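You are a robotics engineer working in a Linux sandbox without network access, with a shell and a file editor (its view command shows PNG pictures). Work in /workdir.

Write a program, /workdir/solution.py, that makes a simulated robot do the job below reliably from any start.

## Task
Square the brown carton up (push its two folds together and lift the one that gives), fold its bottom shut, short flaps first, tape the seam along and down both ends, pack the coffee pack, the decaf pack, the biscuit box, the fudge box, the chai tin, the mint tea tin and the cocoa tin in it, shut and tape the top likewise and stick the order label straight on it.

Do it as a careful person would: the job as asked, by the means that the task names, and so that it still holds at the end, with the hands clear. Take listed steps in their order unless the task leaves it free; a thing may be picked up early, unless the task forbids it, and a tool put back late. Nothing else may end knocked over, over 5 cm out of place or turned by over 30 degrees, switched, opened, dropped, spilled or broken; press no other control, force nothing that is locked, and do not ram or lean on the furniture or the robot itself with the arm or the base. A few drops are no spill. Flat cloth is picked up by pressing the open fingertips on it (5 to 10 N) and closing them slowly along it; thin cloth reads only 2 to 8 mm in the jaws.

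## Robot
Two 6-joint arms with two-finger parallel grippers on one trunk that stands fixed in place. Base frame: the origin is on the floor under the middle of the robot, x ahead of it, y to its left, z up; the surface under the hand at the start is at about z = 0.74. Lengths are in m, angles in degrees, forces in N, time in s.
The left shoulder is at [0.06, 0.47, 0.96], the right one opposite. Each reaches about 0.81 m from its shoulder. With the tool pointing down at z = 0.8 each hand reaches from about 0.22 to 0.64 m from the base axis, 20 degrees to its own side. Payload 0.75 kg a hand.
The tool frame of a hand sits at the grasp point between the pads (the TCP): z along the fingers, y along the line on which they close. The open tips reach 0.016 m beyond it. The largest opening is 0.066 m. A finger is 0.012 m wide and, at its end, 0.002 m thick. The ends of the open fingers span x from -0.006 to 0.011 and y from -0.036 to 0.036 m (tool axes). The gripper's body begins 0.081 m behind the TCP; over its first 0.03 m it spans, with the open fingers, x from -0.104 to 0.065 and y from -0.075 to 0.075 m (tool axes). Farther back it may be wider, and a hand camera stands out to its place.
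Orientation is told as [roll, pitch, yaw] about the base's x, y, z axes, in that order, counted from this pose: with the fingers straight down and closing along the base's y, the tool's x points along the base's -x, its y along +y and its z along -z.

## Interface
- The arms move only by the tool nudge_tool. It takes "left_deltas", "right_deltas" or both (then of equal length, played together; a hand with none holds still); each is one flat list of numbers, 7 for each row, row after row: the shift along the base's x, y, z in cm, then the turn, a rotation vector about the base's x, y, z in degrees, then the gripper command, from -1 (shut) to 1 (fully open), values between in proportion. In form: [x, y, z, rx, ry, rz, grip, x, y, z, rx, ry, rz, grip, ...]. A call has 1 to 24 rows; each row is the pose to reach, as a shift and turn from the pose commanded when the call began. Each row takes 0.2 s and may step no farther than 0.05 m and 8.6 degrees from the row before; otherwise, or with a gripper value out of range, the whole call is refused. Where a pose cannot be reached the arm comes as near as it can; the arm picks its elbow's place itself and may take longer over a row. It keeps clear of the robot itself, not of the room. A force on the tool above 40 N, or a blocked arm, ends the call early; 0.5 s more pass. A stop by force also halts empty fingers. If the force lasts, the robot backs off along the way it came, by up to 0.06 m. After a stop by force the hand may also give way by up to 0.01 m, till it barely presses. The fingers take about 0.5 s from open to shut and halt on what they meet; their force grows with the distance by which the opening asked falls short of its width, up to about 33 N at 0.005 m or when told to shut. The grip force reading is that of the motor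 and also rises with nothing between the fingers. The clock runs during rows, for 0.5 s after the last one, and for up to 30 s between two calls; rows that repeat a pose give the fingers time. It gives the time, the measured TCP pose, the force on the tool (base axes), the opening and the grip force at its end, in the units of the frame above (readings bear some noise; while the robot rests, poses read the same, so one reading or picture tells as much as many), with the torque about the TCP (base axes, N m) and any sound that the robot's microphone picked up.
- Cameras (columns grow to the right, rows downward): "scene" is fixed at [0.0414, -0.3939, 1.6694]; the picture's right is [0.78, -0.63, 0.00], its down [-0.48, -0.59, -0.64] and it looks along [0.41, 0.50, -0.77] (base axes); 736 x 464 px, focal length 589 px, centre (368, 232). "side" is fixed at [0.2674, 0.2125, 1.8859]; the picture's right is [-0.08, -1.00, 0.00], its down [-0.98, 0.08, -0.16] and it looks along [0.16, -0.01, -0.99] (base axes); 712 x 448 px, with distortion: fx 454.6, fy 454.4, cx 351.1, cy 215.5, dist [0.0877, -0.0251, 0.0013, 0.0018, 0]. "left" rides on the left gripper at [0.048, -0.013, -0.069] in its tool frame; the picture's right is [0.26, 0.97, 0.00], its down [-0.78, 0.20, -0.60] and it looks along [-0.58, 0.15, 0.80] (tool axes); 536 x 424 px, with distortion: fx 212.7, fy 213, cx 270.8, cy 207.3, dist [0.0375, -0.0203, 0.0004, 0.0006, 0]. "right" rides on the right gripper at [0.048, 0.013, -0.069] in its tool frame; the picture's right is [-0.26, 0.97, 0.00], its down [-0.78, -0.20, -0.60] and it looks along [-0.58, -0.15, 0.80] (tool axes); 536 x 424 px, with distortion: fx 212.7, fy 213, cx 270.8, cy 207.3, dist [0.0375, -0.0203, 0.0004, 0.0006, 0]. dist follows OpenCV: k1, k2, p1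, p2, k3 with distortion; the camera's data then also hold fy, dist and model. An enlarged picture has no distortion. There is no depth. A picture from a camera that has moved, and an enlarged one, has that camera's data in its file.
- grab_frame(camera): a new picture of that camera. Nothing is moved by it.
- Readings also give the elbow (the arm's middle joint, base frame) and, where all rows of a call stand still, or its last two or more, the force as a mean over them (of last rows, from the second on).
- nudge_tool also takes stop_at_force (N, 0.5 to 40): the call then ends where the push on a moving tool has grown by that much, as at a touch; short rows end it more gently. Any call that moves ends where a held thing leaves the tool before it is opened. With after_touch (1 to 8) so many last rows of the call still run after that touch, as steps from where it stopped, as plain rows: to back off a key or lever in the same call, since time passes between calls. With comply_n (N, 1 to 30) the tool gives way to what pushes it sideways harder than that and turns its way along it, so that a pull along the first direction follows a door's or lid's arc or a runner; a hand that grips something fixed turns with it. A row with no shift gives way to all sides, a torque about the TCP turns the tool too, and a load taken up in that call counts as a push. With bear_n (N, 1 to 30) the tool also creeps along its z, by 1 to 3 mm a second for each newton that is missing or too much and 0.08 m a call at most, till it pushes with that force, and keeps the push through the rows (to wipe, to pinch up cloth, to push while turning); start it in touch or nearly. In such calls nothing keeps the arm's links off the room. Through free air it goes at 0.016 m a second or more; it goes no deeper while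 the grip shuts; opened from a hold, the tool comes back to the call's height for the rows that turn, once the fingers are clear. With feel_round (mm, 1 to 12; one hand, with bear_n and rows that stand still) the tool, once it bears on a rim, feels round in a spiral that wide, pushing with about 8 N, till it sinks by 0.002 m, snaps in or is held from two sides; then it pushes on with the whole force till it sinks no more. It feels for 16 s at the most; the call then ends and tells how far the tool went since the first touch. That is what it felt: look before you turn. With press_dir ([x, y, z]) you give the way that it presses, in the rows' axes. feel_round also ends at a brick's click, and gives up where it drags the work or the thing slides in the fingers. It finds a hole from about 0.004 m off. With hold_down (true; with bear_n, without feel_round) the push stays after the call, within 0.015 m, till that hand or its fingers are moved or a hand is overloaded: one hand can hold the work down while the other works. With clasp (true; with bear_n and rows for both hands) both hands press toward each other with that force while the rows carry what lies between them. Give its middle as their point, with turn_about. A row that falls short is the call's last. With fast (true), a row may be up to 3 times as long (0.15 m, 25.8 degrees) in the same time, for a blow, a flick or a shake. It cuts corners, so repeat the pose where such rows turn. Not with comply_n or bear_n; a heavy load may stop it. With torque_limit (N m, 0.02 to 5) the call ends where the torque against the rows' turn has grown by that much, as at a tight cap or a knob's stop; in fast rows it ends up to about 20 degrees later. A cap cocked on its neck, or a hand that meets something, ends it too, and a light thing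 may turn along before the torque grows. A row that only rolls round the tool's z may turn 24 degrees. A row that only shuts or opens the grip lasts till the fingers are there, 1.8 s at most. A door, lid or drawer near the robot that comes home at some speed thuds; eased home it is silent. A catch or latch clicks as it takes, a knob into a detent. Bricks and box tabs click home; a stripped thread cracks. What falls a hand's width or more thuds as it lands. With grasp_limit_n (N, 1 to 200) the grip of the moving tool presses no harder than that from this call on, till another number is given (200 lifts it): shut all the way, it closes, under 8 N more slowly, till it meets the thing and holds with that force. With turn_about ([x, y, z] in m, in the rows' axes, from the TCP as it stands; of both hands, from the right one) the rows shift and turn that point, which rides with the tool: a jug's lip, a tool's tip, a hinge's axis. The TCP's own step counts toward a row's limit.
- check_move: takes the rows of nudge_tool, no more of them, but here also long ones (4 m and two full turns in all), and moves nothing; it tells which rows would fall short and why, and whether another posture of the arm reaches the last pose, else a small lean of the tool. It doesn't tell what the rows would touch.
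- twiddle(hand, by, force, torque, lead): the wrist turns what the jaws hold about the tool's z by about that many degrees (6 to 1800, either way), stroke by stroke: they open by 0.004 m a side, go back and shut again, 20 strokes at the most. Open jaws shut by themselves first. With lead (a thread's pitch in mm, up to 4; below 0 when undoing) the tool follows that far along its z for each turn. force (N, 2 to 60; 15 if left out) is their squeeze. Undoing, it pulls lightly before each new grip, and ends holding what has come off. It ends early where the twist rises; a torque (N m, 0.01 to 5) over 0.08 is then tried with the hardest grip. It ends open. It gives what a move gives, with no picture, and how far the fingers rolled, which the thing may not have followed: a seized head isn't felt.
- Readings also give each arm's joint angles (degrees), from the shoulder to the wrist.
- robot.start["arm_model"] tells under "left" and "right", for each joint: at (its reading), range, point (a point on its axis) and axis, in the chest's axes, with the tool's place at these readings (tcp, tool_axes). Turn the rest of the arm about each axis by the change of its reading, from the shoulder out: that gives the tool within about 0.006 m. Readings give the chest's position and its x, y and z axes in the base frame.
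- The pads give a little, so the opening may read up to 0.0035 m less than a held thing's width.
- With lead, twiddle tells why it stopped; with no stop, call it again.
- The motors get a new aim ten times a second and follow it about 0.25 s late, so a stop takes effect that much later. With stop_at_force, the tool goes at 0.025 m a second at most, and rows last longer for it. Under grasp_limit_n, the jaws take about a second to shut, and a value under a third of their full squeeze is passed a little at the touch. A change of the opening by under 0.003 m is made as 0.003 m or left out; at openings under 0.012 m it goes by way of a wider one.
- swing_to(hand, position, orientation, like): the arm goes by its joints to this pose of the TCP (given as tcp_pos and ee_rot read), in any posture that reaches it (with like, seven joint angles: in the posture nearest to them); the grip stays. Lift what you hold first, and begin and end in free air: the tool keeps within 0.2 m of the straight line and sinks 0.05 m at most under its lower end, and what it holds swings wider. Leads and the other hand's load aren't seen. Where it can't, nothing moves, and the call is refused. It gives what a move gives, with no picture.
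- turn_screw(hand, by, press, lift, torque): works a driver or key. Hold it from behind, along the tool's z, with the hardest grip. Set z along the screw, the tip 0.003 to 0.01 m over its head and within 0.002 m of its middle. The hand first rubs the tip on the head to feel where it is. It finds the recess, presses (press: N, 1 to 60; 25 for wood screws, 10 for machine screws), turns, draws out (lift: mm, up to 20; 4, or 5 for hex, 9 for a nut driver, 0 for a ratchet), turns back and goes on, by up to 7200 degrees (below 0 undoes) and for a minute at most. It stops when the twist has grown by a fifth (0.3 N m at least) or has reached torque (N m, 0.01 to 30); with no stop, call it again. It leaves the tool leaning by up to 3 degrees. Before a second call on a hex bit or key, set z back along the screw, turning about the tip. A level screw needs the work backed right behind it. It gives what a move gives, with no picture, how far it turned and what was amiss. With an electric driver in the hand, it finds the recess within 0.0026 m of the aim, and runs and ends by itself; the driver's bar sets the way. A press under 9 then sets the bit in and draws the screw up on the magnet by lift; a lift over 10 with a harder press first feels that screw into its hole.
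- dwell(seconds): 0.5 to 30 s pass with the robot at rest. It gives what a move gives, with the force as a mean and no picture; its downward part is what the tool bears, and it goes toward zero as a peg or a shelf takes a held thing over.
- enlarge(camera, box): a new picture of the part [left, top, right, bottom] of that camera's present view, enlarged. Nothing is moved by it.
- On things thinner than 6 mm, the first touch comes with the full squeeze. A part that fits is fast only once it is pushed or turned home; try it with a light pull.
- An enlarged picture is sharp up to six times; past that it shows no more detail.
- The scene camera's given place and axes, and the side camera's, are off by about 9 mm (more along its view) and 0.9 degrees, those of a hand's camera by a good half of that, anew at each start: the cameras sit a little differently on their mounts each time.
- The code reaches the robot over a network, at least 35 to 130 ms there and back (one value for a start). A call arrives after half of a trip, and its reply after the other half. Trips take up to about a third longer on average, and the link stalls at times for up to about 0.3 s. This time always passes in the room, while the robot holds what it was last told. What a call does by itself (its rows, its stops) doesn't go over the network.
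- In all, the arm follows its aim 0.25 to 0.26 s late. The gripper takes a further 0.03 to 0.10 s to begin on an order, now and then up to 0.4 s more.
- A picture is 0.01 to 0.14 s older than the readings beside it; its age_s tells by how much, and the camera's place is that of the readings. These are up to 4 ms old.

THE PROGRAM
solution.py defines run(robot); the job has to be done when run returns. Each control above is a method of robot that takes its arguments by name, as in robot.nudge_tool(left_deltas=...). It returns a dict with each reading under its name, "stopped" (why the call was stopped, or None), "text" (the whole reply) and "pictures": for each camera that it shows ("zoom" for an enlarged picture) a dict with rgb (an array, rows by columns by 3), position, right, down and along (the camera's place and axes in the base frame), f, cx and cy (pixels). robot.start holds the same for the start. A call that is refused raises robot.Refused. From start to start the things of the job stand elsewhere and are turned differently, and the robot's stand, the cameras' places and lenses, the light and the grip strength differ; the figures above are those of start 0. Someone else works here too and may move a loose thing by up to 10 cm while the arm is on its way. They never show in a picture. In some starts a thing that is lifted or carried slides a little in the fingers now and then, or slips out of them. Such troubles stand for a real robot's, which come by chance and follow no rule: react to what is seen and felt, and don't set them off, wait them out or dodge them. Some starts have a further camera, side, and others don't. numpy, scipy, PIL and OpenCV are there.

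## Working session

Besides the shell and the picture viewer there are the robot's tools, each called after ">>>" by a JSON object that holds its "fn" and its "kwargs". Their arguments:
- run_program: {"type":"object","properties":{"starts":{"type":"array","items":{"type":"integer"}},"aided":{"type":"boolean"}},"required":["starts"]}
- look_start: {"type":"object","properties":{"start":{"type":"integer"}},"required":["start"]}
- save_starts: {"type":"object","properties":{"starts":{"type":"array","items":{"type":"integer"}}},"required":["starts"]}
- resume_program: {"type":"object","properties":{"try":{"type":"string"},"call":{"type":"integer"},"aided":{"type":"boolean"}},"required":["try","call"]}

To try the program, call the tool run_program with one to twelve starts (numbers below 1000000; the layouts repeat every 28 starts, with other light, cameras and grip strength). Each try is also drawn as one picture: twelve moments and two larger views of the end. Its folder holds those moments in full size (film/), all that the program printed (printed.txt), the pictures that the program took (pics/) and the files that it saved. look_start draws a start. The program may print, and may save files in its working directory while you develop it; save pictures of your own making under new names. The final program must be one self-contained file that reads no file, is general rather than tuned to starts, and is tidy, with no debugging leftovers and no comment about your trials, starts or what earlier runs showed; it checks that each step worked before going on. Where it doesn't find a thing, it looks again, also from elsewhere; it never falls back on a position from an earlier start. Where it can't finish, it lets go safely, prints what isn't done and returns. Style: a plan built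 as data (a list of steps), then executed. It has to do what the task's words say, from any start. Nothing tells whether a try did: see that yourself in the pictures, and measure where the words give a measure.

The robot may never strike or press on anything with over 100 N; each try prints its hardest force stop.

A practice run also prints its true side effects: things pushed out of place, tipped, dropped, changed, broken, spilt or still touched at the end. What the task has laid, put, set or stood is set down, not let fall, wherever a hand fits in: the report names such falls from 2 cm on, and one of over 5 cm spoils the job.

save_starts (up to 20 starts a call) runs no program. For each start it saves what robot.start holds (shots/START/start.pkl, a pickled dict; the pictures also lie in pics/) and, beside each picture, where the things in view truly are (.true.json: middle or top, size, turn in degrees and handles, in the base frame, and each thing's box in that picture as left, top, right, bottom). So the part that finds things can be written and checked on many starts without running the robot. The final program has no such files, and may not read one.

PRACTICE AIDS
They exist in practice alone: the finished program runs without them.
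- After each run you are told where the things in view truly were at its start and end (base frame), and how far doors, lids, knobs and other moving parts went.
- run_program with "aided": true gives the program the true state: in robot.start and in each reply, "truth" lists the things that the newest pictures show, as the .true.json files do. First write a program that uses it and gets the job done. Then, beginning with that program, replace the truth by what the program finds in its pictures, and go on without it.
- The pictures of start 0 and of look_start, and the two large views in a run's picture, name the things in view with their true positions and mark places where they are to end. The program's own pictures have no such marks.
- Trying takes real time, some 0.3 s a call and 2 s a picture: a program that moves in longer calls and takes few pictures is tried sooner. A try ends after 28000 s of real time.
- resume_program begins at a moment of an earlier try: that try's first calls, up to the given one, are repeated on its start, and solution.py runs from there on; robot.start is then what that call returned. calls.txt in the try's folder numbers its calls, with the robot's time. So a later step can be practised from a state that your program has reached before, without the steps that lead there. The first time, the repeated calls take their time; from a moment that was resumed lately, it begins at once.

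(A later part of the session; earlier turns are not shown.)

```bash
cd /workdir; cat src/dev.py src/exp_steps.py src/exp.py
```

```text
import time, json, pickle
from PIL import Image
np.set_printoptions(precision=4, suppress=True, linewidth=200)
def ints(v): return '(' + ','.join(str(int(round(x))) for x in v) + ')'
def st(rig, tag='', who='lr'):
    s = '%s t=%.1f' % (tag, rig.reply.get('time', -1))
    for a in rig.arms:
        if a.name[0] in who: s += ' | %s s%s p%s e%s r%.1f F%s o%.1f' % (a.name[0], ints(1000*a.sag[:3]), ints(1000*a.pose.p), ints(1000*(a.pose.p - a.aim.p)), a.pose.gap(a.aim)[1], ints(a.force), 1000*a.opening)
    print(s)
def truth(rig):
    return {t['name']: t for t in (rig.shot.get('truth') or [])}
def snap(rig, cam, name, box=None):
    r = rig.robot.enlarge(camera=cam, box=[int(b) for b in box]) if box is not None else rig.robot.grab_frame(camera=cam)
    rig.shot = r
    p = r['pictures']['zoom' if box is not None else cam]
    Image.fromarray(p['rgb']).save(name + '.png')
    pickle.dump(dict(pic=p, truth=r.get('truth'), arms={a.name: (a.pose.p, a.pose.R, a.joints, a.opening) for a in rig.arms}), open(name + '.pkl', 'wb'))
    return View(p)
def zoom(rig, cam, name, at, size):
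    v = View(rig.robot.start['pictures'][cam]) if cam in rig.robot.start.get('pictures', {}) else getattr(rig, '_v' + cam, None)
    if v is None:
        v = rig.look(cam); setattr(rig, '_v' + cam, v)
    c = v.project(at)[0]; h = size / 2 * v.K[0, 0] / norm(v.pose.p - at)
    H, W = v.rgb.shape[:2]
    return snap(rig, cam, name, [max(0, c[0] - h * 1.5), max(0, c[1] - h), min(W, c[0] + h * 1.5), min(H, c[1] + h)])
import builtins
_log = open('log.txt', 'w')
def print(*a, **k):
    builtins.print(*a, **k, file=_log); _log.flush()
def cal4(rig):
    rig.left.offsets=vec(-1.2,0.1,-0.2,2.6,1.3,-3.0); rig.right.offsets=vec(1.1,0.2,-0.2,-2.6,-0.8,4.6)
    for a in rig.arms: a.read(rig.reply); a.aim=a.pose
def parts(rig, cam=None):
    if cam: rig.look(cam)
    T=truth(rig); c=T.get('brown carton')
    f=lambda t:'%s y%d t%d'%(ints(1000*np.array(t['centre'])),t['yaw'],t['tilt'])
    print('    box', f(c) if c else None, ' '.join(sorted('%s=%d'%(k.replace('brown carton ','').replace(' bottom flap','B').replace(' top flap','T').replace(' wall','W'),round(t['now'])) for k,t in T.items() if 'now' in t)), *['gun '+f(t) for k,t in T.items() if 'gun' in k])
class Quit(Exception): pass
def run(robot):
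    try: experiment(robot)
    except Quit: pass
_take = Rig.take
def _take2(self, reply):
    extra = [l for l in reply['text'].split('\n') if not l.startswith(('time:', 'left_', 'right_', 'chest')) and 'joints allow' not in l and 'stops so far' not in l]
    if extra: print('  >> t=%.1f' % reply.get('time', -1), ' / '.join(extra)[:200])
    r=_take(self, reply)
    if r and not getattr(self,'lax',False):
        st(self,'STOP'); snap(self,'scene','a9'); ang(self,None); raise Quit()
    return r
Rig.take = _take2
def ang(rig, cam='right'):
    if cam: rig.look(cam)
    T=truth(rig); c=T.get('brown carton')
    print('    box', c and (c['centre'], c['yaw'], c['tilt']), ' '.join(sorted('%s=%.1f'%(k.replace('brown carton ','').replace(' bottom flap','B').replace(' top flap','T').replace(' wall','W'),t['now']) for k,t in T.items() if 'now' in t)))
def hz(rig, cam, name, at, half):
    v=rig.look(cam); c=v.project(at)[0]
    return snap(rig,cam,name,[max(0,c[0]-half*1.25),max(0,c[1]-half),min(536,c[0]+half*1.25),min(424,c[1]+half)])
def tip(p, d, closing):
    d = unit(d); return Pose(np.array(p) - 0.016 * d, tool_axes(d, closing))
def lean(tilt, toward):
    """finger direction: tilted from straight down toward a heading"""
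    return heading(toward)*math.sin(math.radians(tilt))-Z*math.cos(math.radians(tilt))
def finger(p, d, closing, off):
    R=tool_axes(d, closing); return Pose(np.array(p)-R@vec(0.0025,off,0.016),R)
def frame(rig):
    t=truth(rig)['brown carton']; return Pose(vec(t['centre'][0],t['centre'][1],0.74),rot(Z,t['yaw']+90))
def cal(rig):
    import glob
    key=np.array(rig.robot.start['pictures']['scene']['position']) if 'scene' in rig.robot.start.get('pictures',{}) and 'START' not in globals() else None
    for f in glob.glob('/workdir/cal/*.pkl'):
        d=pickle.load(open(f,'rb'))
        if (f.endswith('/%d.pkl'%START) if key is None else norm(key-d['key'])<1e-6):
            for a in rig.arms:
                c=d[a.name]; a.offsets,a.lens,a.grey,a.clear,a.tips=c['offsets'],Pose(c['lp'],from_turn(c['lr'])),c['grey'],c['clear'],c['tips']
                a.read(rig.reply); a.aim=a.pose
            return
    raise Exception('no cal')
_read = Arm.read; READS=[]
def _read2(self, reply):
    _read(self, reply)
    if hasattr(self,'sent'):
        READS.append((self.name,self.joints,self.told.p,self.told.R,self.sent.p,self.sent.R,self.force,self.torque,reply.get('stopped'))); pickle.dump(READS,open('reads.pkl','wb'))
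Arm.read=_read2
def boxframe(rig, cam=None, show=True):
    """true box frame: x long (left wall +), y (back wall +), z bottom->top"""
    from scipy.optimize import least_squares
    if cam: rig.look(cam)
    T={k.replace('brown carton ',''):t for k,t in truth(rig).items() if 'pivot' in t}
    phi=[t['now'] if k!='back wall' else 180-t['now'] for k,t in T.items() if 'wall' in k]
    def model(phi):
        c,s=math.cos(math.radians(phi)),math.sin(math.radians(phi)); u=vec(-c,s,0); n=vec(s,c,0); m={}
        for e,sg in (('bottom',-1),('top',1)):
            m['front %s flap'%e]=(-0.085*u+vec(0,-0.00175,0.051*sg),-sg*X); m['back %s flap'%e]=(0.085*u+vec(0,0.00175,0.051*sg),sg*X)
            m['right %s flap'%e]=(-0.12*X-0.00175*n+0.047*sg*Z,sg*u); m['left %s flap'%e]=(0.12*X+0.00175*n+0.047*sg*Z,-sg*u)
        m['right wall']=(-0.12*X-0.085*u,-Z); m['back wall']=(-0.12*X+0.085*u,-Z); m['left wall']=(0.12*X+0.085*u,-Z)
        return m
    def res(x):
        P=Pose(x[:3],from_turn(x[3:6])); m=model(x[6])
        return np.concatenate([np.r_[P@m[k][0]-t['pivot'],0.05*(P.R@m[k][1]-t['axis'])] for k,t in T.items()]+[[(x[6]-p)*0.01 for p in phi],[(x[6]-90)*1e-5]])
    if not T: print('    no box'); return None
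    best=min((least_squares(res,np.r_[0.45,0,0.85,r,90]) for r in ([70,70,70],[0,0,0],[170,0,0],[0,170,0],[0,0,170],[120,120,0])),key=lambda r:r.cost)
    x=best.x; B=Pose(x[:3],from_turn(x[3:6])); rig.phi=x[6]
    if show: print('    B%s hd%.1f up%s phi%.1f res%.1f'%(ints(1000*B.p),math.degrees(math.atan2(B.R[1,0],B.R[0,0])),ints(100*B.R[:,2]),x[6],1000*np.abs(best.fun).max()),' '.join(sorted('%s=%d'%(k.replace(' bottom flap','B').replace(' top flap','T'),round(t['now'])) for k,t in T.items() if 'flap' in k)))
    return B
def jp(arm, poses, q=None):
    q=arm.postures(poses[0])[0][0] if q is None else q; Q=[]
    for p in poses: q=arm.posture(p,q); Q.append(q)
    Q=np.array(Q); print('  jp',arm.name,ints(Q[0]),ints(Q[-1]),'min',ints(Q.min(0)),'max',ints(Q.max(0)),'slack %.0f'%min(arm.slack(p) for p in poses))
FIXED=[(Pose(vec(0.5,0,0.64)),(1.2,2.4,0.2)),(Pose(vec(0,0,0.7)),(0.30,1.2,0.28)),(Pose(vec(0.86,0.1,0.85)),(0.2,0.7,0.25))]
def world(rig):
    """obstacles from the truth; rig.box = (pose,size) of the carton"""
    if not hasattr(rig,'known'): rig.known={}
    for k,t in truth(rig).items():
        if 'size' in t and 'centre' in t and 'carton' not in k: rig.known[k]=(Pose(t['centre'],rot(Z,t['yaw'])),t['size'])
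    rig.obstacles=lambda: FIXED+list(rig.known.values())+([rig.box] if getattr(rig,'box',None) else [])
def back(pose,d): return pose.shifted(-d*pose.R[:,2])
import os
_play=Rig.play
def _play2(self,*a,**k):
    r=_play(self,*a,**k)
    d={x.name:dict(q=x.joints,aim=(x.aim.p,x.aim.R),sent=(x.sent.p,x.sent.R),sag=x.sag,sense=x.sense,load=x.load,grip=x.grip,carried=(x.carried,x.weight,x.centre,x.contact)) for x in self.arms}
    d['keep']=KEEP
    pickle.dump(d,open('/workdir/states/%s_%07.1f.pkl'%(os.getpid(),self.reply['time']),'wb'))
    return r
Rig.play=_play2; KEEP={}
def restore(rig):
    import glob
    t=rig.robot.start['time']; best=None
    for f in sorted(glob.glob('/workdir/states/*.pkl'),key=os.path.getmtime):
        if -0.2<t-float(f.split('_')[-1][:-4])<12:
            d=pickle.load(open(f,'rb')); e=sum(np.abs(d[a.name]['q']-a.joints).sum() for a in rig.arms)+0.02*(t-float(f.split('_')[-1][:-4]))
            if best is None or e<=best[0]: best=(e,d)
    if best is None or best[0]>3: print('no state',best and best[0]); return
    for a in rig.arms:
        s=best[1][a.name]; a.aim,a.sent,a.sag,a.sense,a.load,a.grip,c=Pose(*s['aim']),Pose(*s['sent']),s['sag'],s['sense'],s['load'],s['grip'],s['carried']
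        if isinstance(c,tuple): a.carry(*c)
    KEEP.update(best[1]['keep'])
def begin(robot):
    rig=Rig(robot); cal(rig); restore(rig); rig.look('scene'); world(rig); return rig,rig.left,rig.right
def topframe(B,near=90):
    h=math.degrees(math.atan2(B.R[1,0],B.R[0,0])); h=near+wrap(h-near,180)
    return Pose(B.p+0.051*Z,rot(Z,h))
def pinch_long(P,out=0,skew=30):
    d=vec(math.sin(math.radians(skew)),0,math.cos(math.radians(skew)))
    return P@Pose(vec(-0.025,0.08675,-0.051-0.086+0.012)-out*d,tool_axes(d,-Y))
def on_flap(T,hinge,outward,th,r,along=0,out=0.0035):
    c,n=math.cos(math.radians(th)),math.sin(math.radians(th))
    normal=outward*c+Z*n
    return T@(hinge+r*(Z*c-outward*n)+out*normal+along*np.cross(outward,Z)), T.R@normal
def stand_up(rig):
    L,R=rig.arms
    B=boxframe(rig,'scene'); rig.box=(B,(0.25,0.18,0.275))
    E=Pose(vec(0.39,-0.05,0.877),np.column_stack([Y,X,-Z]))
    def P(t):
        P=B.toward(E,t); P.p[2]=TABLE+np.abs(P.R[2])@vec(0.1235,0.0885,0.137)+0.025; return P
    rig.travel(R,pinch_long(B,0.07),pinch_long(B,0.04),grip=0.3); rig.settle(R)
    rig.move(R,pinch_long(B),speed=0.08); rig.push(R,R.aim,grip=-1,hold=3); st(rig,'pinched','r')
    path=[pinch_long(P(u)) for u in np.arange(0,17)/16]; jp(R,path)
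    rig.push(R,*path,speed=0.12,spin=30); st(rig,'up','r'); boxframe(rig,'scene')
    rig.push(R,pinch_long(E)); st(rig,'down','r')
    rig.push(R,R.aim,grip=0.3,hold=2); rig.move(R,back(R.aim,0.07)); B=boxframe(rig,'scene')
    return B
def short_flaps(rig,B,most=150,hold=8,N=7):
    L,R=rig.arms; T=topframe(B)
    def hand(a,th,out=0.0035):
        s=a.side; p,n=on_flap(T,vec(s*0.12175,-0.042,-0.004),s*X,th,0.055,0,out)
        d=T.R@vec(-s*math.tan(math.radians(45*(1-th/150))),-math.tan(math.radians(25)),-1)
        return finger(p,d,T.R@X,0),n
    for a in rig.arms:
        print(np.round(hand(a,90)[0].R[:,0],2)); jp(a,[hand(a,t)[0] for t in range(0,most+1,10)])
    for a in (R,L): rig.travel(a,hand(a,0,0.035)[0],hand(a,0,0.012)[0],grip=-1)
    rig.settle(L,R)
    def fold(ths,N=N,**o): rig.follow({a:[hand(a,t)[0] for t in ths] for a in rig.arms},loads={a:[-N*min(1,t/30)*hand(a,t)[1] for t in ths] for a in rig.arms},speed=0.08,touching=rig.arms,**o); st(rig,str(ths[-1])); boxframe(rig,'scene')
    fold([0,10,20,30,40]); fold([50,60,70,80,90]); fold([100,110,120]); fold([130,140,most]); zoom(rig,'scene','a2',B.p+0.03*Z,0.5)
    rig.take(rig.robot.dwell(seconds=hold)); st(rig,'held')
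    fold([135,120,105],3); fold([90,75],0)
    rig.follow({a:[a.aim.shifted(0.14*Z+a.side*0.05*Y)] for a in rig.arms})
def yaw_box(rig,B,to,at):
    L,R=rig.arms
    T=topframe(B); h=math.degrees(math.atan2(T.R[1,0],T.R[0,0]))
    E=T.turned(Z,to-h); E.p=vec(*at,T.p[2])
    path=[T.toward(E,t).shifted(0.02*Z) for t in np.linspace(0,1,6)]
    grasp=lambda P,out,g: P@Pose(vec(0,0.08675,0.074+out),tool_axes(-Z,Y*g))
    g=max((1,-1),key=lambda g: min(R.slack(grasp(P,0,g)) for P in path))
    rig.travel(R,grasp(T,0.07,g),grasp(T,0.04,g),grip=0.3); rig.settle(R)
    rig.move(R,grasp(T,0,g),speed=0.08); rig.push(R,R.aim,grip=-1,hold=3); st(rig,'pinched','r')
    rig.push(R,*[grasp(P,0,g) for P in path+[E]],speed=0.1,spin=40); st(rig,'turned','r')
    rig.push(R,R.aim,grip=0.3,hold=2); rig.move(R,back(R.aim,0.07)); B=boxframe(rig,'scene'); rig.box=(B,(0.25,0.18,0.275))
    return B
def hd(P): return math.degrees(math.atan2(P.R[1,0],P.R[0,0]))
def long_flaps(rig,B,N=7,x0=-0.06):
    L,R=rig.arms
    T=topframe(B,0); h=hd(T)
    def hand(a,th,out=0.0035):
        s=a.side; p,n=on_flap(T,vec(x0+(0.033 if s>0 else 0.01),s*0.08675,0),s*Y,th,np.interp(th,[0,45],[0.076,0.064]),0,out)
        if s>0: return finger(p,lean(45,h-90),-heading(h),-0.033),n
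        return finger(p,lean(52,h+90),-heading(h),0),n
    for a in rig.arms: print(np.round(hand(a,0)[0].R[:,0],2)); jp(a,[hand(a,t)[0] for t in range(0,91,10)])
    for a,g in ((R,-1),(L,1)): rig.travel(a,hand(a,0,0.035)[0],hand(a,0,0.012)[0],grip=g)
    rig.settle(L,R)
    ths=range(0,91,10)
    rig.follow({a:[hand(a,t)[0] for t in ths] for a in rig.arms},loads={a:[-N*min(1,0.2+t/20)*hand(a,t)[1] for t in ths] for a in rig.arms},speed=0.06,touching=rig.arms); st(rig,'folded'); boxframe(rig,'scene')
    P=L.aim; pivot=P@vec(0.0025,-0.033,0.016)
    way=[P.turned(T.R[:,1],7,pivot).turned(Z,t,pivot) for t in (0,13,26,38)]+[P.turned(Z,38,pivot)]; jp(L,way)
    rig.push(L,*way,load=[-N*Z]*4+[-2.2*N*Z],spin=25); st(rig,'pivoted'); B=boxframe(rig,'scene'); zoom(rig,'scene','a0',B.p+0.03*Z,0.4)
    rig.move(R,R.aim.shifted(0.015*Z),back(R.aim,0.12).shifted(0.03*Z)); st(rig,'let go'); return boxframe(rig,'scene')
def find_gun(rig):
    L,R=rig.arms; gun=tape_gun(); views=[]
    for p in (vec(0.46,-0.5,0.93),vec(0.52,-0.42,0.9)):
        rig.travel(R,Pose(p,rot(Y,-15)@DOWN),grip=1); views.append(rig.look('right'))
    place,fit=search(views,gun,((0.35,-0.6),(0.6,-0.25))); gun.stand(*place); n=refine(views,gun); print('gun',gun.place,fit,n)
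    G=gun.pose.shifted(0.029*Z); KEEP['G']=(G.p,G.R); return G
ROLLER=vec(0.1415,-0.0505,0)
def gun_grip(lam=45,u=-0.052,out=0):
    d=vec(math.sin(math.radians(lam)),0,-math.cos(math.radians(lam)))
    return Pose(vec(u,-0.017,0)-out*d,tool_axes(d,Y*SG))
def gun_at(T,x,z,pitch):
    """gun pose with the roller's centre at (x,0,z) in the top frame"""
    Rm=rot(Y,pitch)@rot(X,90)
    return T@Pose(vec(x,0,z)-Rm@ROLLER,Rm)
SG=-1
GUN_BALLS=np.array([[u,-0.017,0,0.02] for u in (-0.14,-0.11,-0.08)]+[[0.036,0.0085,0,0.06],[0.095,-0.025,0,0.035],[0.138,-0.044,0,0.032]])
def take_gun(rig,G,W=3.5):
    L,R=rig.arms; g=gun_grip()
    rig.travel(R,(G@g).shifted(0.05*Z),grip=0.6); rig.settle(R); rig.move(R,G@g,speed=0.08); st(rig,'at gun','r')
    rig.push(R,R.aim,grip=-1,hold=4); st(rig,'gripped','r'); gun(rig,'right')
    R.carry(np.column_stack([g.inv()@GUN_BALLS[:,:3],GUN_BALLS[:,3]]),W,g.inv()@vec(0.025,-0.005,0),g.inv()@ROLLER)
    rig.push(R,R.aim.shifted(0.08*Z),speed=0.1); st(rig,'lifted','r'); gun(rig,'right')
def gun(rig,cam=None):
    if cam: rig.look(cam)
    t=truth(rig).get('red tape gun'); P=rig.right.pose@gun_grip().inv()
    if t: print('      gun',ints(1000*np.array(t['centre'])),t['yaw'],t.get('tilt'),'model',ints(1000*P.p),ints(Rotation.from_matrix(P.R).as_euler('xyz',degrees=True)))
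def put_gun(rig,G):
    L,R=rig.arms; g=gun_grip()
    rig.travel(R,(G@g).shifted(0.06*Z),speed=0.15,spin=30); rig.move(R,(G@g).shifted(0.012*Z)); rig.settle(R); st(rig,'above','r')
    rig.push(R,G@g,load=-5*Z); st(rig,'down','r'); R.carry(); R.load=np.zeros(3)
    rig.push(R,R.aim,grip=0.6,hold=2); rig.move(R,R.aim.shifted(0.07*Z)); gun(rig,'right'); st(rig,'up','r')
def flip(rig,B,N=6,a=0.012,b=-0.036):
    L,R=rig.arms; T=topframe(B,0).shifted(-0.051*Z); h=hd(T); Ty=T.R[:,1]
    def hand(arm,x,z,roll,out=0):
        s=arm.side; p=T@vec(x,s*(0.0885+out),0); p[2]=TABLE+z; d=lean(81,h-90*s)
        return finger(p,d,rot(d,roll*s)@(-s*heading(h)),0)
    z0=0.137+b; z1=0.0545-b
    for arm in rig.arms: jp(arm,[hand(arm,*w) for w in ((a,z0,65),(a,0.21,65),(a,0.21,120),(a+0.03,0.21,185),(a-0.03,z1,185))])
    for arm in rig.arms: rig.travel(arm,hand(arm,a,z0+0.02,65,0.04),hand(arm,a,z0,65,0.012),grip=-1)
    rig.settle(L,R)
    def go(*way,N=N,speed=0.1,**o):
        rig.follow({arm:[hand(arm,*w) for w in way] for arm in rig.arms},loads={arm:-arm.side*N*Ty for arm in rig.arms},touching=rig.arms,speed=speed,**o); st(rig,str(way[-1]))
        B=boxframe(rig,'scene'); print('      theta %.0f'%math.degrees(math.atan2(B.R[:,2]@heading(h),-B.R[2,2]))); return B
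    go((a,z0,65),hold=1)
    go((a,0.21,65)); zoom(rig,'scene','a0',B.p,0.5)
    go((a+0.015,0.21,125)); go((a+0.03,0.21,185)); zoom(rig,'scene','a1',B.p,0.5)
    go((a+0.03,0.15,185),hold=4); go((a-0.01,0.12,185),(a-0.03,z1,185)); zoom(rig,'scene','a2',B.p,0.5)
    go((a-0.03,z1,185,0.005),N=0); B=go((a-0.03,z1+0.02,185,0.04),N=0); zoom(rig,'scene','a3',B.p,0.5); return B
START=4
def experiment(robot):
    rig,L,R=begin(robot)
    B=boxframe(rig,'scene'); rig.box=(B.shifted(-0.043*Z),(0.25,0.18,0.19))
    flip(rig,B)
```

```bash
cd /workdir; cat src/see.py src/calib.py
```

```text
# ---------------------------------------------------------------- pictures

TABLE = 0.74


class View:
    """A picture with the camera that took it."""

    def __init__(self, data, arm=None):
        self.rgb = np.ascontiguousarray(data["rgb"])
        R = np.column_stack([data["right"], data["down"], data["along"]])
        self.pose = self.told = Pose(data["position"], Rotation.from_matrix(R).as_matrix())
        self.K = np.array([[data["f"], 0, data["cx"]], [0, data.get("fy", data["f"]), data["cy"]], [0, 0, 1.0]])
        self.dist = np.array(data.get("dist", np.zeros(5)), float)
        self.size = np.array(self.rgb.shape[1::-1])
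        self.clear = np.ones(self.rgb.shape[:2], bool)
        self.arm, self.masks = arm, {}
        if arm:
            self.joints = arm.joints
            self.in_hand = arm.told.inv() @ self.told
            self.tool = arm.chain(arm.joints)[2].inv() @ arm.told
            self.place()

    def place(self):
        """Puts a hand camera where the arm's calibration says it was."""
        arm = self.arm
        self.pose = arm.chain(self.joints + arm.offsets)[2] @ self.tool @ arm.lens @ self.in_hand

    def grey(self):
        """Samples of the table's colour."""
        grid = np.array([[x, y, TABLE] for x in np.arange(0.3, 0.62, 0.01) for y in np.arange(-0.6, 0.6, 0.01)])
        rgb = self.at(self.rgb, self.project(grid[self.sees(grid)])).astype(float)
        return rgb[(rgb.min(1) > 0.75 * rgb.max(1)) & (rgb.max(1) > 45)]

    def balance(self, grey):
        """Scales the colours so that the table is 1 in each."""
        self.light = cv2.GaussianBlur((self.rgb / grey).astype(np.float32), (0, 0), 0.7)
        self.hsv = cv2.cvtColor(self.light, cv2.COLOR_RGB2HSV)

    def at(self, picture, pixels):
        px = np.clip(pixels.astype(int), 0, self.size - 1)
        return picture[px[:, 1], px[:, 0]]

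    def sees(self, points, margin=2):
        c, px = self.pose.inv() @ points, self.project(points)
        ahead = c[:, 2] > 0.55 * np.hypot(c[:, 0], c[:, 1]) + 0.01
        return ahead & np.all((px > margin) & (px < self.size - margin), 1) & self.at(self.clear, px)

    def project(self, points):
        c = self.pose.inv() @ np.atleast_2d(points)
        depth = np.maximum(c[:, 2], 1e-3)
        x, y = c[:, 0] / depth, c[:, 1] / depth
        k1, k2, p1, p2, k3 = self.dist
        r2 = np.minimum(x * x + y * y, 3.0)
        g = 1 + r2 * (k1 + r2 * (k2 + r2 * k3))
        u = x * g + 2 * p1 * x * y + p2 * (r2 + 2 * x * x)
        v = y * g + 2 * p2 * x * y + p1 * (r2 + 2 * y * y)
        return np.column_stack([u * self.K[0, 0] + self.K[0, 2], v * self.K[1, 1] + self.K[1, 2]])

    def sights(self, pixels):
        """The directions of pixels, in the camera's axes."""
        if not len(pixels):
            return np.zeros((0, 3))
        n = cv2.undistortPoints(np.asarray(pixels, float).reshape(-1, 1, 2), self.K, self.dist).reshape(-1, 2)
        return units(np.column_stack([n, np.ones(len(n))]))

    def on_level(self, pixels, z):
        d = self.sights(pixels) @ self.pose.R.T
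        return self.pose.p + d * ((z - self.pose.p[2]) / np.minimum(d[:, 2], -1e-3))[:, None]


def units(v):
    return v / np.linalg.norm(v, axis=-1, keepdims=True)


class Colour:
    """A hue with the saturation and brightness (the table's is 1) that go with it."""

    def __init__(self, hue, spread, saturation, brightness=(0.15, 9.0), tint=None):
        self.hue, self.spread, self.saturation, self.brightness = hue, spread, saturation, brightness
        rgb = cv2.cvtColor(np.float32([[[hue, 1, 1]]]), cv2.COLOR_HSV2RGB)[0, 0]
        self.tint = np.float32(unit(rgb - rgb.mean()) if tint is None else tint)

    def mask(self, view):
        if self not in view.masks:
            h, s, v = cv2.split(view.hsv)
            view.masks[self] = ((np.abs(wrap(h - self.hue)) <= self.spread) & (s >= self.saturation[0]) & (s <= self.saturation[1])
                                & (v >= self.brightness[0]) & (v <= self.brightness[1]))
        return view.masks[self]


CARD = Colour(32, 11, (0.24, 0.66))
TAPE = Colour(31, 10, (0.62, 1))
RED = Colour(3, 11, (0.5, 1))
BLACK = Colour(0, 180, (0, 0.4), (0, 0.55), tint=-np.ones(3) / 6)
WHITE = Colour(0, 180, (0, 0.25), (1.15, 9), tint=np.ones(3) / 6)

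# ---------------------------------------------------------------- shapes


def block(size, at=(0, 0, 0), rounded=0.0):
    """The corners of a block that stands on the point given."""
    signs = np.array([[a, b, c] for a in (-1, 1) for b in (-1, 1) for c in (-1, 1)])
    cuts = 0.586 * rounded * (1 - np.eye(3)) if rounded else np.zeros((1, 3))
    return np.vstack([signs * (np.array(size) / 2 - cut) for cut in cuts]) + at + Z * size[2] / 2


def drum(radius, height, at):
    return np.array([heading(a) * radius + Z * z for a in range(0, 360, 15) for z in (0, height)]) + at


def edges_of(points):
    """The edges of a convex body: for each, its two ends and the normals of its two faces."""
    hull = ConvexHull(points)
    normal = hull.equations[:, :3]
    return np.array([[*points[np.delete(corners, k)], normal[i], normal[j]]
                     for i, corners in enumerate(hull.simplices) for k, j in enumerate(hull.neighbors[i])
                     if i < j and normal[i] @ normal[j] < 0.999])


def border(a, b, face, outward):
    """The free edge of a thin sheet."""
    return [a, b, face, unit(0.05 * outward - face)]


class Thing:
    """A rigid thing of coloured parts, [(colour, edges), ...]; it is searched for by blocks, [(colour, size, foot), ...]."""

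    def __init__(self, name, parts, blocks, period=180):
        self.name, self.parts, self.blocks, self.period = name, parts, blocks, period
        self.size, self.pose = vec(*blocks[0][1]), None

    def stand(self, x, y, yaw):
        self.pose = Pose(vec(x, y, TABLE), rot(Z, yaw))

    @property
    def yaw(self):
        return math.degrees(math.atan2(self.pose.R[1, 0], self.pose.R[0, 0]))

    @property
    def place(self):
        return vec(*self.pose.p[:2], self.yaw)


def pack(name, size, colour, rounded=0.0):
    return Thing(name, [(colour, edges_of(block(size, rounded=rounded)))], [(colour, size, (0, 0, 0))])


def tin(name, colour):
    shape = np.vstack([block((0.0454, 0.0454, 0.001)), block((0.0474, 0.0474, 0.0001), (0, 0, 0.0357))])
    return Thing(name, [(colour, edges_of(shape))], [(colour, (0.048, 0.048, 0.036), (0, 0, 0))], 90)


def goods():
    return [pack("coffee pack", (0.095, 0.048, 0.034), BLACK, 0.006),
            pack("decaf pack", (0.095, 0.048, 0.034), Colour(223, 14, (0.42, 1)), 0.0065),
            pack("biscuit box", (0.1, 0.045, 0.03), Colour(43, 7, (0.62, 1))),
            pack("fudge box", (0.075, 0.045, 0.028), Colour(338, 12, (0.28, 0.8))),
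            tin("chai tin", Colour(3, 11, (0.36, 1))),
            tin("mint tea tin", Colour(115, 30, (0.22, 1))),
            tin("cocoa tin", Colour(22, 7, (0.55, 1)))]


def flat_carton():
    """The flat carton about its middle: the flaps' edges lie along y, the folds along x."""
    edges = [border(vec(0.137 * s, -0.202, 0.0138), vec(0.137 * s, 0.032, 0.0138), Z, s * X) for s in (-1, 1)]
    for y, low, high in ((-0.204, 0.006, 0.0138), (0.203, 0.0005, 0.008)):
        edges += [[vec(-0.045, y, z), vec(0.045, y, z), face, Y * np.sign(y)] for z, face in ((low, -Z), (high, Z))]
        edges += [[vec(0.055 * s, y - 0.001 * np.sign(y), z), vec(0.128 * s, y - 0.001 * np.sign(y), z), face, Y * np.sign(y)]
                  for s in (-1, 1) for z, face in ((low, -Z), (high, Z))]
    return Thing("flat carton", [(CARD, np.array(edges))], [(CARD, (0.272, 0.407, 0.004), (0, 0, 0.006))])


def tape_gun():
    """The gun lying on its side, about the middle of its outline: x runs from the handle to the roller."""
    handle, roll = (RED, (0.1305, 0.022, 0.03), (-0.08825, -0.017, 0.014)), (0.036, 0.0085, 0.005)
    return Thing("tape gun", [(RED, edges_of(block(*handle[1:], 0.006))), (TAPE, edges_of(drum(0.054, 0.048, roll)))],
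                 [handle, (RED, (0.06, 0.06, 0.002), (*roll[:2], 0.052))], 360)


def order_label():
    size, foot = (0.114, 0.076, 0.0002), (0, 0, 0.075)
    return Thing("order label", [(WHITE, edges_of(block(size, foot)))], [(WHITE, size, foot)])


# ---------------------------------------------------------------- fitting


def solve(misses, x, sigma, soft, rounds=4, likely=None):
    """Makes the misses small, paying little heed to those well over `soft`; x keeps within about sigma of what is likely."""
    likely, x = x if likely is None else likely, np.array(x, float)
    for _ in range(rounds):
        r = misses(x)
        J = np.column_stack([(misses(x + 1e-3 * step) - r) / 1e-3 for step in np.diag(sigma)])
        weight = 0.25 / (soft ** 2 + r ** 2)
        step = np.linalg.solve(J.T @ (J * weight[:, None]) + np.eye(len(x)), -J.T @ (weight * r) - (x - likely) / sigma)
        x += step * sigma
        if np.abs(step).max() < 0.003:
            break
    return x, misses(x)


def trace(view, thing, reach):
    """Finds a thing's outline within so many pixels of where it should be: rows of (sight, edge's start, edge's end)."""
    found = [np.zeros((0, 3, 3))]
    eye = thing.pose.inv() @ view.pose.p
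    for colour, edges in thing.parts:
        a, b, one, other = edges.transpose(1, 0, 2)
        rim = np.sum(one * (eye - a), 1) * np.sum(other * (eye - a), 1) < 0
        a, b, out = a[rim], b[rim], (one + other)[rim]
        across = units(np.cross(a - eye, b - eye))
        flip = (np.sum(across * out, 1) < 0)[:, None]
        a, b, across = np.where(flip, b, a), np.where(flip, a, b), np.where(flip, -across, across)
        length = view.K[0, 0] * np.linalg.norm(units(a - eye) - units(b - eye), axis=1)
        count = np.where(length < 3, 0, np.ceil(np.sqrt(length / 2))).astype(int)
        if not count.sum():
            continue
        which = np.repeat(np.arange(len(a)), count)
        points = a[which] + (b - a)[which] * np.concatenate([(np.arange(n) + 1) / (n + 1) for n in count])[:, None]
        px = view.project(thing.pose @ points)
        normal = units(view.project(thing.pose @ (points + 1e-4 * across[which])) - px + 1e-9)
        steps = np.arange(-reach - 3, reach + 3.1, 0.5)
        line = np.float32(px[:, None] + steps[:, None] * normal[:, None] - 0.5)
        tint = cv2.remap(view.light, line[..., 0], line[..., 1], cv2.INTER_LINEAR) @ colour.tint
        fall = np.minimum(tint[:, 3:-9], tint[:, 1:-11] + 0.05) - np.maximum(tint[:, 9:-3], tint[:, 12:])
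        best, rows = 6 + np.argmax(fall * (1 - 0.2 * np.abs(steps[6:-6]) / reach), 1), np.arange(len(px))
        near = tint[rows[:, None], best[:, None] + np.arange(-4, 5)]
        slope = np.maximum(-np.diff(near, axis=1), 0) ** 2 + 1e-12
        px = px + normal * (steps[best] + slope @ np.arange(-1.75, 1.8, 0.5) / slope.sum(1))[:, None]
        own = colour.mask(view)
        ok = (view.sees(thing.pose @ points, 5) & (fall[rows, best - 6] > 0.045) & view.at(view.clear, px + 3 * normal)
              & (view.at(own, px - 1.5 * normal) | view.at(own, px - 2.5 * normal)))
        if colour is not BLACK:
            ok &= view.at(view.hsv[..., 2], px + 3 * normal) > 0.25
        found.append(np.stack([view.sights(px[ok]), a[which][ok], b[which][ok]], 1))
    return np.concatenate(found)


def off_edge(view, thing, traced):
    """By how many pixels traced points lie outside the thing's edges."""
    eye = thing.pose.inv() @ view.pose
    across = units(np.cross(traced[:, 1] - eye.p, traced[:, 2] - eye.p))
    return view.K[0, 0] * np.sum(across * (traced[:, 0] @ eye.R.T), 1)


def paint(views, colour, heights, cells):
    """For places on the table: 1 where the views agree on a body of this colour between two heights, -1 where on none."""
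    votes, weights = 0.0, 0.1
    for view in views:
        mask = cv2.morphologyEx(colour.mask(view).astype(np.uint8), cv2.MORPH_CLOSE, np.ones((5, 5))) > 0
        levels = [np.column_stack([cells, np.full(len(cells), TABLE + z)]) for z in heights]
        seen = np.array([view.sees(points) for points in levels])
        filled = np.all(~seen | [view.at(mask, view.project(points)) for points in levels], 0)
        steep = np.maximum(units(view.pose.p - levels[0])[:, 2], 0) ** 2
        weight = steep * np.where(filled, seen.mean(0), 1.0)
        votes, weights = votes + weight * (2.0 * filled - 1), weights + weight
    return votes / weights


def search(views, thing, area, avoid=(), cell=0.004):
    """The likeliest place (x, y, yaw) of a thing within an area (two corners), and how well it fits, from 0 to 1."""
    reach = max(norm(np.abs(foot[:2]) + np.array(size[:2]) / 2) for _, size, foot in thing.blocks) + 0.015
    half = math.ceil(reach / cell)
    xs, ys = (np.arange(low - half * cell, high + half * cell, cell) for low, high in zip(*area))
    cells = np.stack(np.meshgrid(xs, ys, indexing="ij"), -1)
    maps = [np.float32(paint(views, colour, (foot[2] + 0.25 * size[2], foot[2] + size[2]), cells.reshape(-1, 2))).reshape(cells.shape[:2])
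            for colour, size, foot in thing.blocks]
    free = np.ones(cells.shape[:2], bool)
    for at, radius in avoid:
        free &= np.linalg.norm(cells - at[:2], axis=-1) > radius
    local = np.stack(np.meshgrid(*[np.arange(-half, half + 1) * cell] * 2, indexing="ij"), -1)
    best = (None, -1.0)
    for yaw in np.arange(-thing.period / 2, thing.period / 2, min(15.0, 0.6 / reach)):
        fit = 0.0
        for (_, size, foot), painted in zip(thing.blocks, maps):
            beyond = (np.abs(local @ rot(Z, yaw)[:2, :2] - foot[:2]) - np.array(size[:2]) / 2).max(-1)
            core, ring = (beyond < 0) & (beyond > -0.03), (beyond > 0.002) & (beyond < 0.012)
            fit = fit + cv2.filter2D(painted, -1, np.float32(core / core.sum() - ring / ring.sum()), borderType=cv2.BORDER_CONSTANT)
        fit = np.where(free, fit / 2 / len(maps), -1)[half:-half, half:-half]
        i, j = np.unravel_index(np.argmax(fit), fit.shape)
        if fit[i, j] > best[1]:
            best = (vec(*cells[i + half, j + half], yaw), float(fit[i, j]))
    return best


def refine(views, thing):
    """Fits a thing's place to its outline; gives how many points of the outline fit."""
    for reach, soft in ((9, 3.0), (5, 1.2), (3, 0.6)):
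        traces = [(view, thing, trace(view, thing, reach)) for view in views]
        traces = [t for t in traces if len(t[2]) > 2]
        if not traces:
            return 0

        def misses(place):
            thing.stand(*place)
            return np.concatenate([off_edge(*t) for t in traces])
        left = solve(misses, thing.place, vec(0.05, 0.05, 10), soft)[1]
    return int(np.sum(np.abs(left) < 1.5))
# ---------------------------------------------------------------- calibration

BENCH = ((0.2, -0.7), (0.8, 0.8))  # the part of the table that the arms can work on
FINGERTIPS = np.array([[0.0085, -0.0328, 0.016], [0.0085, 0.0328, 0.016]])
ARM_SIGMA = np.r_[np.full(6, 3.0), np.full(3, 0.005), np.full(3, 0.4)]


def around(at, radius):
    return (at[0] - radius, at[1] - radius), (at[0] + radius, at[1] + radius)


def study_hand(arm, views):
    """Learns a hand camera's colour balance and where it sees the open fingers."""
    arm.grey = np.median(np.vstack([view.grey() for view in views]), 0)
    bright = np.sort([view.rgb.max(2) for view in views], 0)[-2] / arm.grey.mean()
    dark = cv2.resize(np.float32(bright), None, fx=4, fy=4, interpolation=cv2.INTER_CUBIC) < 0.65
    outlines = sorted(cv2.findContours(np.uint8(dark), cv2.RETR_EXTERNAL, cv2.CHAIN_APPROX_NONE)[0], key=len)[-2:]
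    outlines = sorted(((c[:, 0] + 0.5) / 4 for c in outlines), key=lambda c: c[:, 0].mean())
    arm.tips = views[0].sights([c[np.argmax(c @ vec(0.55 * inward + 0.25 * arm.side, -1))] for c, inward in zip(outlines, (1, -1))])
    arm.clear = cv2.dilate(np.uint8(cv2.GaussianBlur(bright, (3, 3), 0) < 0.55), np.ones((3, 3))) == 0
    for view in views:
        view.balance(arm.grey)
        view.clear = arm.clear


def tip_misses(view):
    seen = (view.arm.lens @ view.in_hand).inv() @ FINGERTIPS
    return view.K[0, 0] * (seen[:, :2] / seen[:, 2:] - view.arm.tips[:, :2] / view.arm.tips[:, 2:]).ravel()


def adjust(arms, views, things, misses, soft, tips=0.7):
    """Fits both arms' joint offsets, their cameras' seats and the things' places to what was seen."""
    own = [next(view for view in views if view.arm is arm) for arm in arms]

    def all_misses(x):
        for arm, numbers in zip(arms, x[:24].reshape(2, 12)):
            arm.offsets, arm.lens = numbers[:6], Pose(numbers[6:9], from_turn(numbers[9:]))
        for view in views:
            view.place()
        for thing, place in zip(things, x[24:].reshape(-1, 3)):
            thing.stand(*place)
        return np.concatenate([misses()] + [tip_misses(view) * soft / tips for view in own] * 4)

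    x = np.concatenate([np.r_[arm.offsets, arm.lens.p, turn_of(arm.lens.R)] for arm in arms] + [thing.place for thing in things])
    sigma = np.r_[ARM_SIGMA, ARM_SIGMA, np.tile([0.05, 0.05, 10], len(things))]
    return solve(all_misses, x, sigma, soft, likely=np.r_[np.zeros(24), x[24:]])[1]


def keep_clear_of(things):
    """Circles on the table that the things fill."""
    return [(thing.pose @ vec(*foot), max(size[:2]) / 2 + 0.03) for thing in things for _, size, foot in thing.blocks]


def spot(views, thing, avoid):
    """Where most single views find a thing, with each view's own finding; nothing if none does."""
    finds = [(view, *search([view], thing, BENCH, avoid, 0.008)) for view in views]
    finds = [find for find in finds if find[2] > 0.45]
    if not finds:
        return []
    near = lambda find: [other for other in finds if norm(other[1][:2] - find[1][:2]) < 0.08]
    finds = near(max(finds, key=lambda find: sum(fit - 0.4 for _, _, fit in near(find)) + find[2]))
    thing.stand(*max(finds, key=lambda find: find[2])[1])
    return finds


def calibrate(arms, views, gun, carton, items):
    """Finds the things and the arms' errors together; gives the things that it found."""
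    sightings = {gun: spot(views, gun, [])}
    taken = keep_clear_of([gun] if gun.pose else [])
    sightings.update({thing: spot(views, thing, taken) for thing in [carton] + items if thing.blocks[0][0] is not BLACK})
    middle = lambda thing: vec(0, 0, thing.blocks[0][2][2] + thing.size[2] / 2)
    marks = [(view, thing, view.project(vec(*place[:2], TABLE) + middle(thing))[0])
             for thing, finds in sightings.items() for view, place, _ in finds]
    things = [thing for thing, finds in sightings.items() if finds]
    for soft in (10, 3):
        adjust(arms, views, things, lambda: np.concatenate([v.project(t.pose @ middle(t))[0] - px for v, t, px in marks]), soft)
    for thing in things:
        thing.stand(*search(views, thing, around(thing.place, 0.04))[0])
    for reach, soft in ((9, 3.0), (5, 1.2), (3, 0.6)):
        traces = [(view, thing, trace(view, thing, reach)) for view in views for thing in things]
        traces = [t for t in traces if len(t[2]) > 2]
        misses = adjust(arms, views, things, lambda: np.concatenate([off_edge(*t) for t in traces]), soft)
    return misses
```

```bash
cd /workdir; cat src/exp_straddle.py; echo ------; cat src/exp_tape2.py; echo ------; tail -40 runs/081_start4/solution.py; echo -----; sed -n 365,385p runs/024_start4/solution.py; cat t18.py t21.py | head -40
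```

```text
def straddle(F, phi, forward=15):
    c,s=math.cos(math.radians(phi)),math.sin(math.radians(phi))
    le=np.interp(phi,[10,90],[15,40]); g=0.066
    at=vec(0,-0.12-0.17*c,0.0045+0.17*s)
    Rm=rot(X,le)@tool_axes(rot(Y,-forward)@-Z,Y)
    return F@Pose(at-Rm@vec(0.0025,-g/2,0.016),Rm)
def across(F,phi):
    c,s=math.cos(math.radians(phi)),math.sin(math.radians(phi))
    return F.R@unit(vec(0,0.24+0.17*c,-0.17*s))*np.interp(phi,[2,20,45,90,135],[16,14,10,6,5])
def experiment(robot):
    rig = Rig(robot); L, R = rig.arms; cal(rig); rig.shot=robot.start; world(rig)
    F=frame(rig); rig.box=(F@Pose(vec(0,-0.085,0.007)),(0.275,0.41,0.014)); Yf=F.R[:,1]
    A=lambda y,z: F@finger(vec(0,0.12+y,z),lean(28,-90),Y,0)
    C=lambda phi: straddle(F,phi).shifted(0.002*Z)
    print(np.round(A(0,0).R[:,0],2),np.round(C(0).R[:,0],2)); jp(L,[A(0,0)]); jp(R,[C(p) for p in range(2,136,10)])
    rig.travel(L,A(0.008,0.05),A(0.008,0.005),grip=-1); rig.travel(R,C(2).shifted(0.05*Z-0.01*Yf),C(2).shifted(-0.01*Yf)); rig.settle(L,R); st(rig,'pre')
    def fence(p):
        z=np.interp(p,[62,100],[0,0.065])
        return F0@finger(vec(0,0.124-z/math.tan(math.radians(p)),0.002+z),lean(np.interp(p,[62,100],[28,58]),-90),Y,0)
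    F0=F
    rig.follow({L:[fence(2)],R:[C(2).shifted(0.003*Yf)]},loads={L:-4*Z},speed=0.03,touching=rig.arms); st(rig,'touch')
    F=F.shifted(0.003*Yf)
    def go(phis,left=True,**o):
        pr=lambda p: -np.interp(p,[80,100],[0,10])*Z
        paths={R:[C(p) for p in phis]}; loads={R:[across(F,p)+pr(p) for p in phis]}
        if left: paths[L]=[fence(p) for p in phis]; loads[L]=[-0.85*(across(F,p)@Yf)*Yf-np.interp(p,[55,62],[4,0])*Z for p in phis]
        rig.follow(paths,loads=loads,touching=rig.arms,speed=0.07,**o); st(rig,str(phis[-1])); ang(rig,'scene')
    go([2]); go([10,20]); go([30,40,50]); go([55,62,70,80]); go([90,100]); zoom(rig,'scene','a0',F@vec(0,-0.05,0.08),0.45)
    rig.follow({L:[L.aim.shifted(0.02*Yf),L.aim.shifted(0.14*Yf+0.06*Z)]},touching=[L]); ang(rig,'scene')
    go([110,120,130,135],False); zoom(rig,'scene','a1',F@vec(0,-0.05,0.08),0.45)
    robot.dwell(seconds=6)
    rig.push(R,*[C(p) for p in (125,115,105,95,85)],load=[-7*Z,-6*Z,-4*Z,-2*Z,0*Z],speed=0.08); ang(rig,'scene')
    rig.move(R,back(R.aim,0.06)); ang(rig,'scene'); zoom(rig,'scene','a2',F@vec(0,-0.05,0.08),0.45)
------
START=4
def experiment(robot):
    rig,L,R=begin(robot); T=Pose(*KEEP['T']); g=gun_grip(); at=lambda x,z,p: gun_at(T,x,z,p)@g
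    Tx=T.R[:,0]; h=hd(T); N=8; W=5.5
    def info(tag,name=None,size=0.25):
        st(rig,tag,'r'); P=R.pose@g.inv()@ROLLER; print('     roller',ints(1000*(T.inv()@P)),'push',ints(T.R.T@(R.force+W*Z)),'left e',ints(1000*(L.pose.p-L.aim.p)))
        if name: zoom(rig,'scene',name,P+0.01*Z,size); boxframe(rig)
    def roll(way,speed=0.06,D=16,**o):
        f=[T.R@vec(fx,0,fz) for *_,fx,fz in way]
        rig.follow({R:[at(*w[:3]) for w in way],L:[L.aim]},loads={R:f,L:[-D*Z-0.3*(m@Tx)*Tx for m in f]},touching=rig.arms,speed=speed,spin=25,**o)
    R.learn_sag(); rig.move(R,at(-0.143,-0.012,30)); info('off'); rig.settle(R,within=0.003); info('off')
    roll([(-0.1355,-0.012,30,N,0)],hold=1); info('wall','a0')
    roll([(-0.1355,-0.055,30,N,0)]); info('down','a1')
    for p in (38,44,50,56,62): roll([(-0.1355,-0.055,p,N,0)]); info('cut %d'%p)
    zoom(rig,'scene','a2',T@vec(-0.1,0,0),0.3)
    rig.move(R,at(-0.17,-0.055,62)); info('away','a3')
------
    rig.push(R,R.aim.shifted(0.08*Z),speed=0.1); st(rig,'lifted','r'); gun(rig,'right')
def gun(rig,cam=None):
    if cam: rig.look(cam)
    t=truth(rig).get('red tape gun'); P=rig.right.pose@gun_grip().inv()
    if t: print('      gun',ints(1000*np.array(t['centre'])),t['yaw'],t.get('tilt'),'model',ints(1000*P.p),ints(Rotation.from_matrix(P.R).as_euler('xyz',degrees=True)))


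START=4
def experiment(robot):
    rig,L,R=begin(robot); T=Pose(*KEEP['T']); g=gun_grip(); at=lambda x,z,p: gun_at(T,x,z,p)@g
    Tx=T.R[:,0]; h=hd(T); N=9; W=5.5
    R.weight=W; R.sag[2]-=0.010; rig.move(R,R.aim.shifted(0.01*Z)); rig.move(R,R.aim.shifted(-0.01*Z)); st(rig,'W','r')
    def info(tag,name=None,size=0.25):
        st(rig,tag,'r'); P=R.pose@g.inv()@ROLLER; print('     roller',ints(1000*(T.inv()@P)),'push',ints(T.R.T@(R.force+W*Z)),'left e',ints(1000*(L.pose.p-L.aim.p)))
        if name: zoom(rig,'scene',name,P+0.01*Z,size); boxframe(rig)
    def roll(way,speed=0.06,D=16,**o):
        f=[T.R@vec(fx,0,fz) for *_,fx,fz in way]
        rig.follow({R:[at(*w[:3]) for w in way],L:[L.aim]},loads={R:f,L:[-D*Z-0.4*(m@Tx)*Tx for m in f]},touching=rig.arms,speed=speed,spin=25,**o)
    rig.push(R,at(0.142,-0.05,76)); info('near')
    roll([(0.1355,-0.055,76,-N,0)],hold=2); info('touch')
    roll([(0.1355,-0.012,70,-N,0)]); info('up')
    roll([(0.1355,0.016,66,-0.7*N,0),(0.116,0.014,62,0,0)]); info('over')
    roll([(0.114,0.012,60,0,-N)],hold=1); info('corner','a0')
    def top(x,p):
        nonlocal N
        roll([(x,0.012,p,0,-N)]); info('top %.2f N%.1f'%(x,N)); N+=0.6*(9-(R.force[2]+W))
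    top(0.08,55); top(0.04,50)
    side=T@Pose(vec(-0.02,0.062,0))
    hold=finger(side.p,lean(45,h-90),-heading(h),0)
    rig.move(L,L.aim.shifted(0.02*Z),hold.shifted(0.03*Z+0.02*T.R[:,1]),hold.shifted(0.012*Z),speed=0.1)
    rig.push(L,hold,load=-15*Z)
    top(0,46); top(-0.04,42); top(-0.08,38); top(-0.115,35); info('end','a1',0.4)
    roll([(-0.145,0.012,33,0,-0.6*N),(-0.141,-0.008,31,0,0)]); info('off','a2')
    N=9
    roll([(-0.1355,-0.008,30,N,0)],hold=1); info('wall')
    roll([(-0.1355,-0.055,30,N,0)]); info('down','a3',0.4)
    for p in (38,44,50,56,62): roll([(-0.1355,-0.055,p,N,0)]); info('cut %d'%p)
    zoom(rig,'scene','a4',T@vec(-0.1,0,0),0.3)


-----
def frame(rig):
    t=truth(rig)['brown carton']; return Pose(vec(t['centre'][0],t['centre'][1],0.74),rot(Z,t['yaw']+90))


SURVEY = [((0.36, 0.39, 0.91, -40, -5, 90), (0.51, -0.01, 0.95, 35, -30, 75)),
          ((0.46, 0.13, 1.11, -50, -30, 90), (0.47, -0.44, 0.92, 35, 5, 90)),
          ((0.40, 0.12, 0.94, 15, -30, 60), (0.30, -0.41, 0.94, 25, -20, 90)),
          ((0.43, 0.22, 0.90, -50, 20, 0), (0.49, -0.41, 0.91, 45, -10, 0)),
          ((0.44, 0.16, 0.90, 0, -10, -90), (0.45, -0.25, 1.00, 45, -25, -90)),
          ((0.30, 0.24, 0.92, -20, -30, -90), (0.33, -0.36, 1.03, 0, -15, 0)),
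          ((0.36, 0.32, 0.90, -40, -20, -15), (0.45, -0.03, 0.92, 40, 5, 30)),
          ((0.36, 0.35, 1.03, 0, -10, 0), (0.35, -0.02, 0.99, 5, -25, 30))]
def attitude(x, y, z, rx, ry, rz):
    return Pose(vec(x, y, z), rot(X, rx) @ rot(Y, ry) @ rot(Z, rz) @ DOWN)
def run(robot):
    rig = Rig(robot); L, R = rig.arms; D=[]
    for k,pair in enumerate(SURVEY):
        rig.swing({a:attitude(*p) for a,p in zip(rig.arms,pair)},hold=1,speed=0.24,spin=42)
        for cam in ('left','right')+(('scene',) if k in (1,5) else ()):
            r=robot.grab_frame(camera=cam); D.append((cam,r))
    pickle.dump((robot.start,D),open('survey.pkl','wb'))
from tools import *
import pickle
exec(open('src/dev.py').read().replace("_log = open('log.txt', 'w')","import sys; _log=sys.stdout").replace("Arm.read=_read2",""))
start=pickle.load(open('shots/0/start.pkl','rb'))
L,R=Arm('left',start),Arm('right',start)
if __name__=='__main__':
    B0=Pose(vec(0.515,-0.035,0.828),np.column_stack([Y,Z,X]))
    for sg in (1,-1):
        for arm,s in ((L,1),(R,-1)):
            h=finger(vec(s*0.1235,0.045,0),vec(-s*math.cos(0.35),0,math.sin(0.35)),sg*Y,0)
            path=[Pose(B0.p+vec(-0.095*t,0,0.085*min(1,3*t)),rot(Y,90*t)@B0.R)@h for t in np.linspace(0,1,10)]
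            print(sg,np.round(path[-1].R[:,0],2)); jp(arm,path)
from t18 import *
import json
LAY={}
for s in range(14):
    try: T=json.load(open(glob.glob('shots/%d/pics/*side*.true.json'%s)[0] if glob.glob('shots/%d/pics/*side*.true.json'%s) else glob.glob('shots/%d/pics/*scene*.true.json'%s)[0]))
    except Exception as e: print(s,e); continue
    D={}
    for f in glob.glob('shots/%d/pics/*.true.json'%s):
        T=json.load(open(f)); T=T['things'] if isinstance(T,dict) and 'things' in T else T
        D.update({t['name']:t for t in T})
    LAY[s]=D
if __name__=='__main__':
    for s,D in LAY.items():
        print(s,*[(k[:5],D[k]['centre'][:2],D[k]['yaw']) for k in D if k in('brown carton','order label') or 'gun' in k])
```

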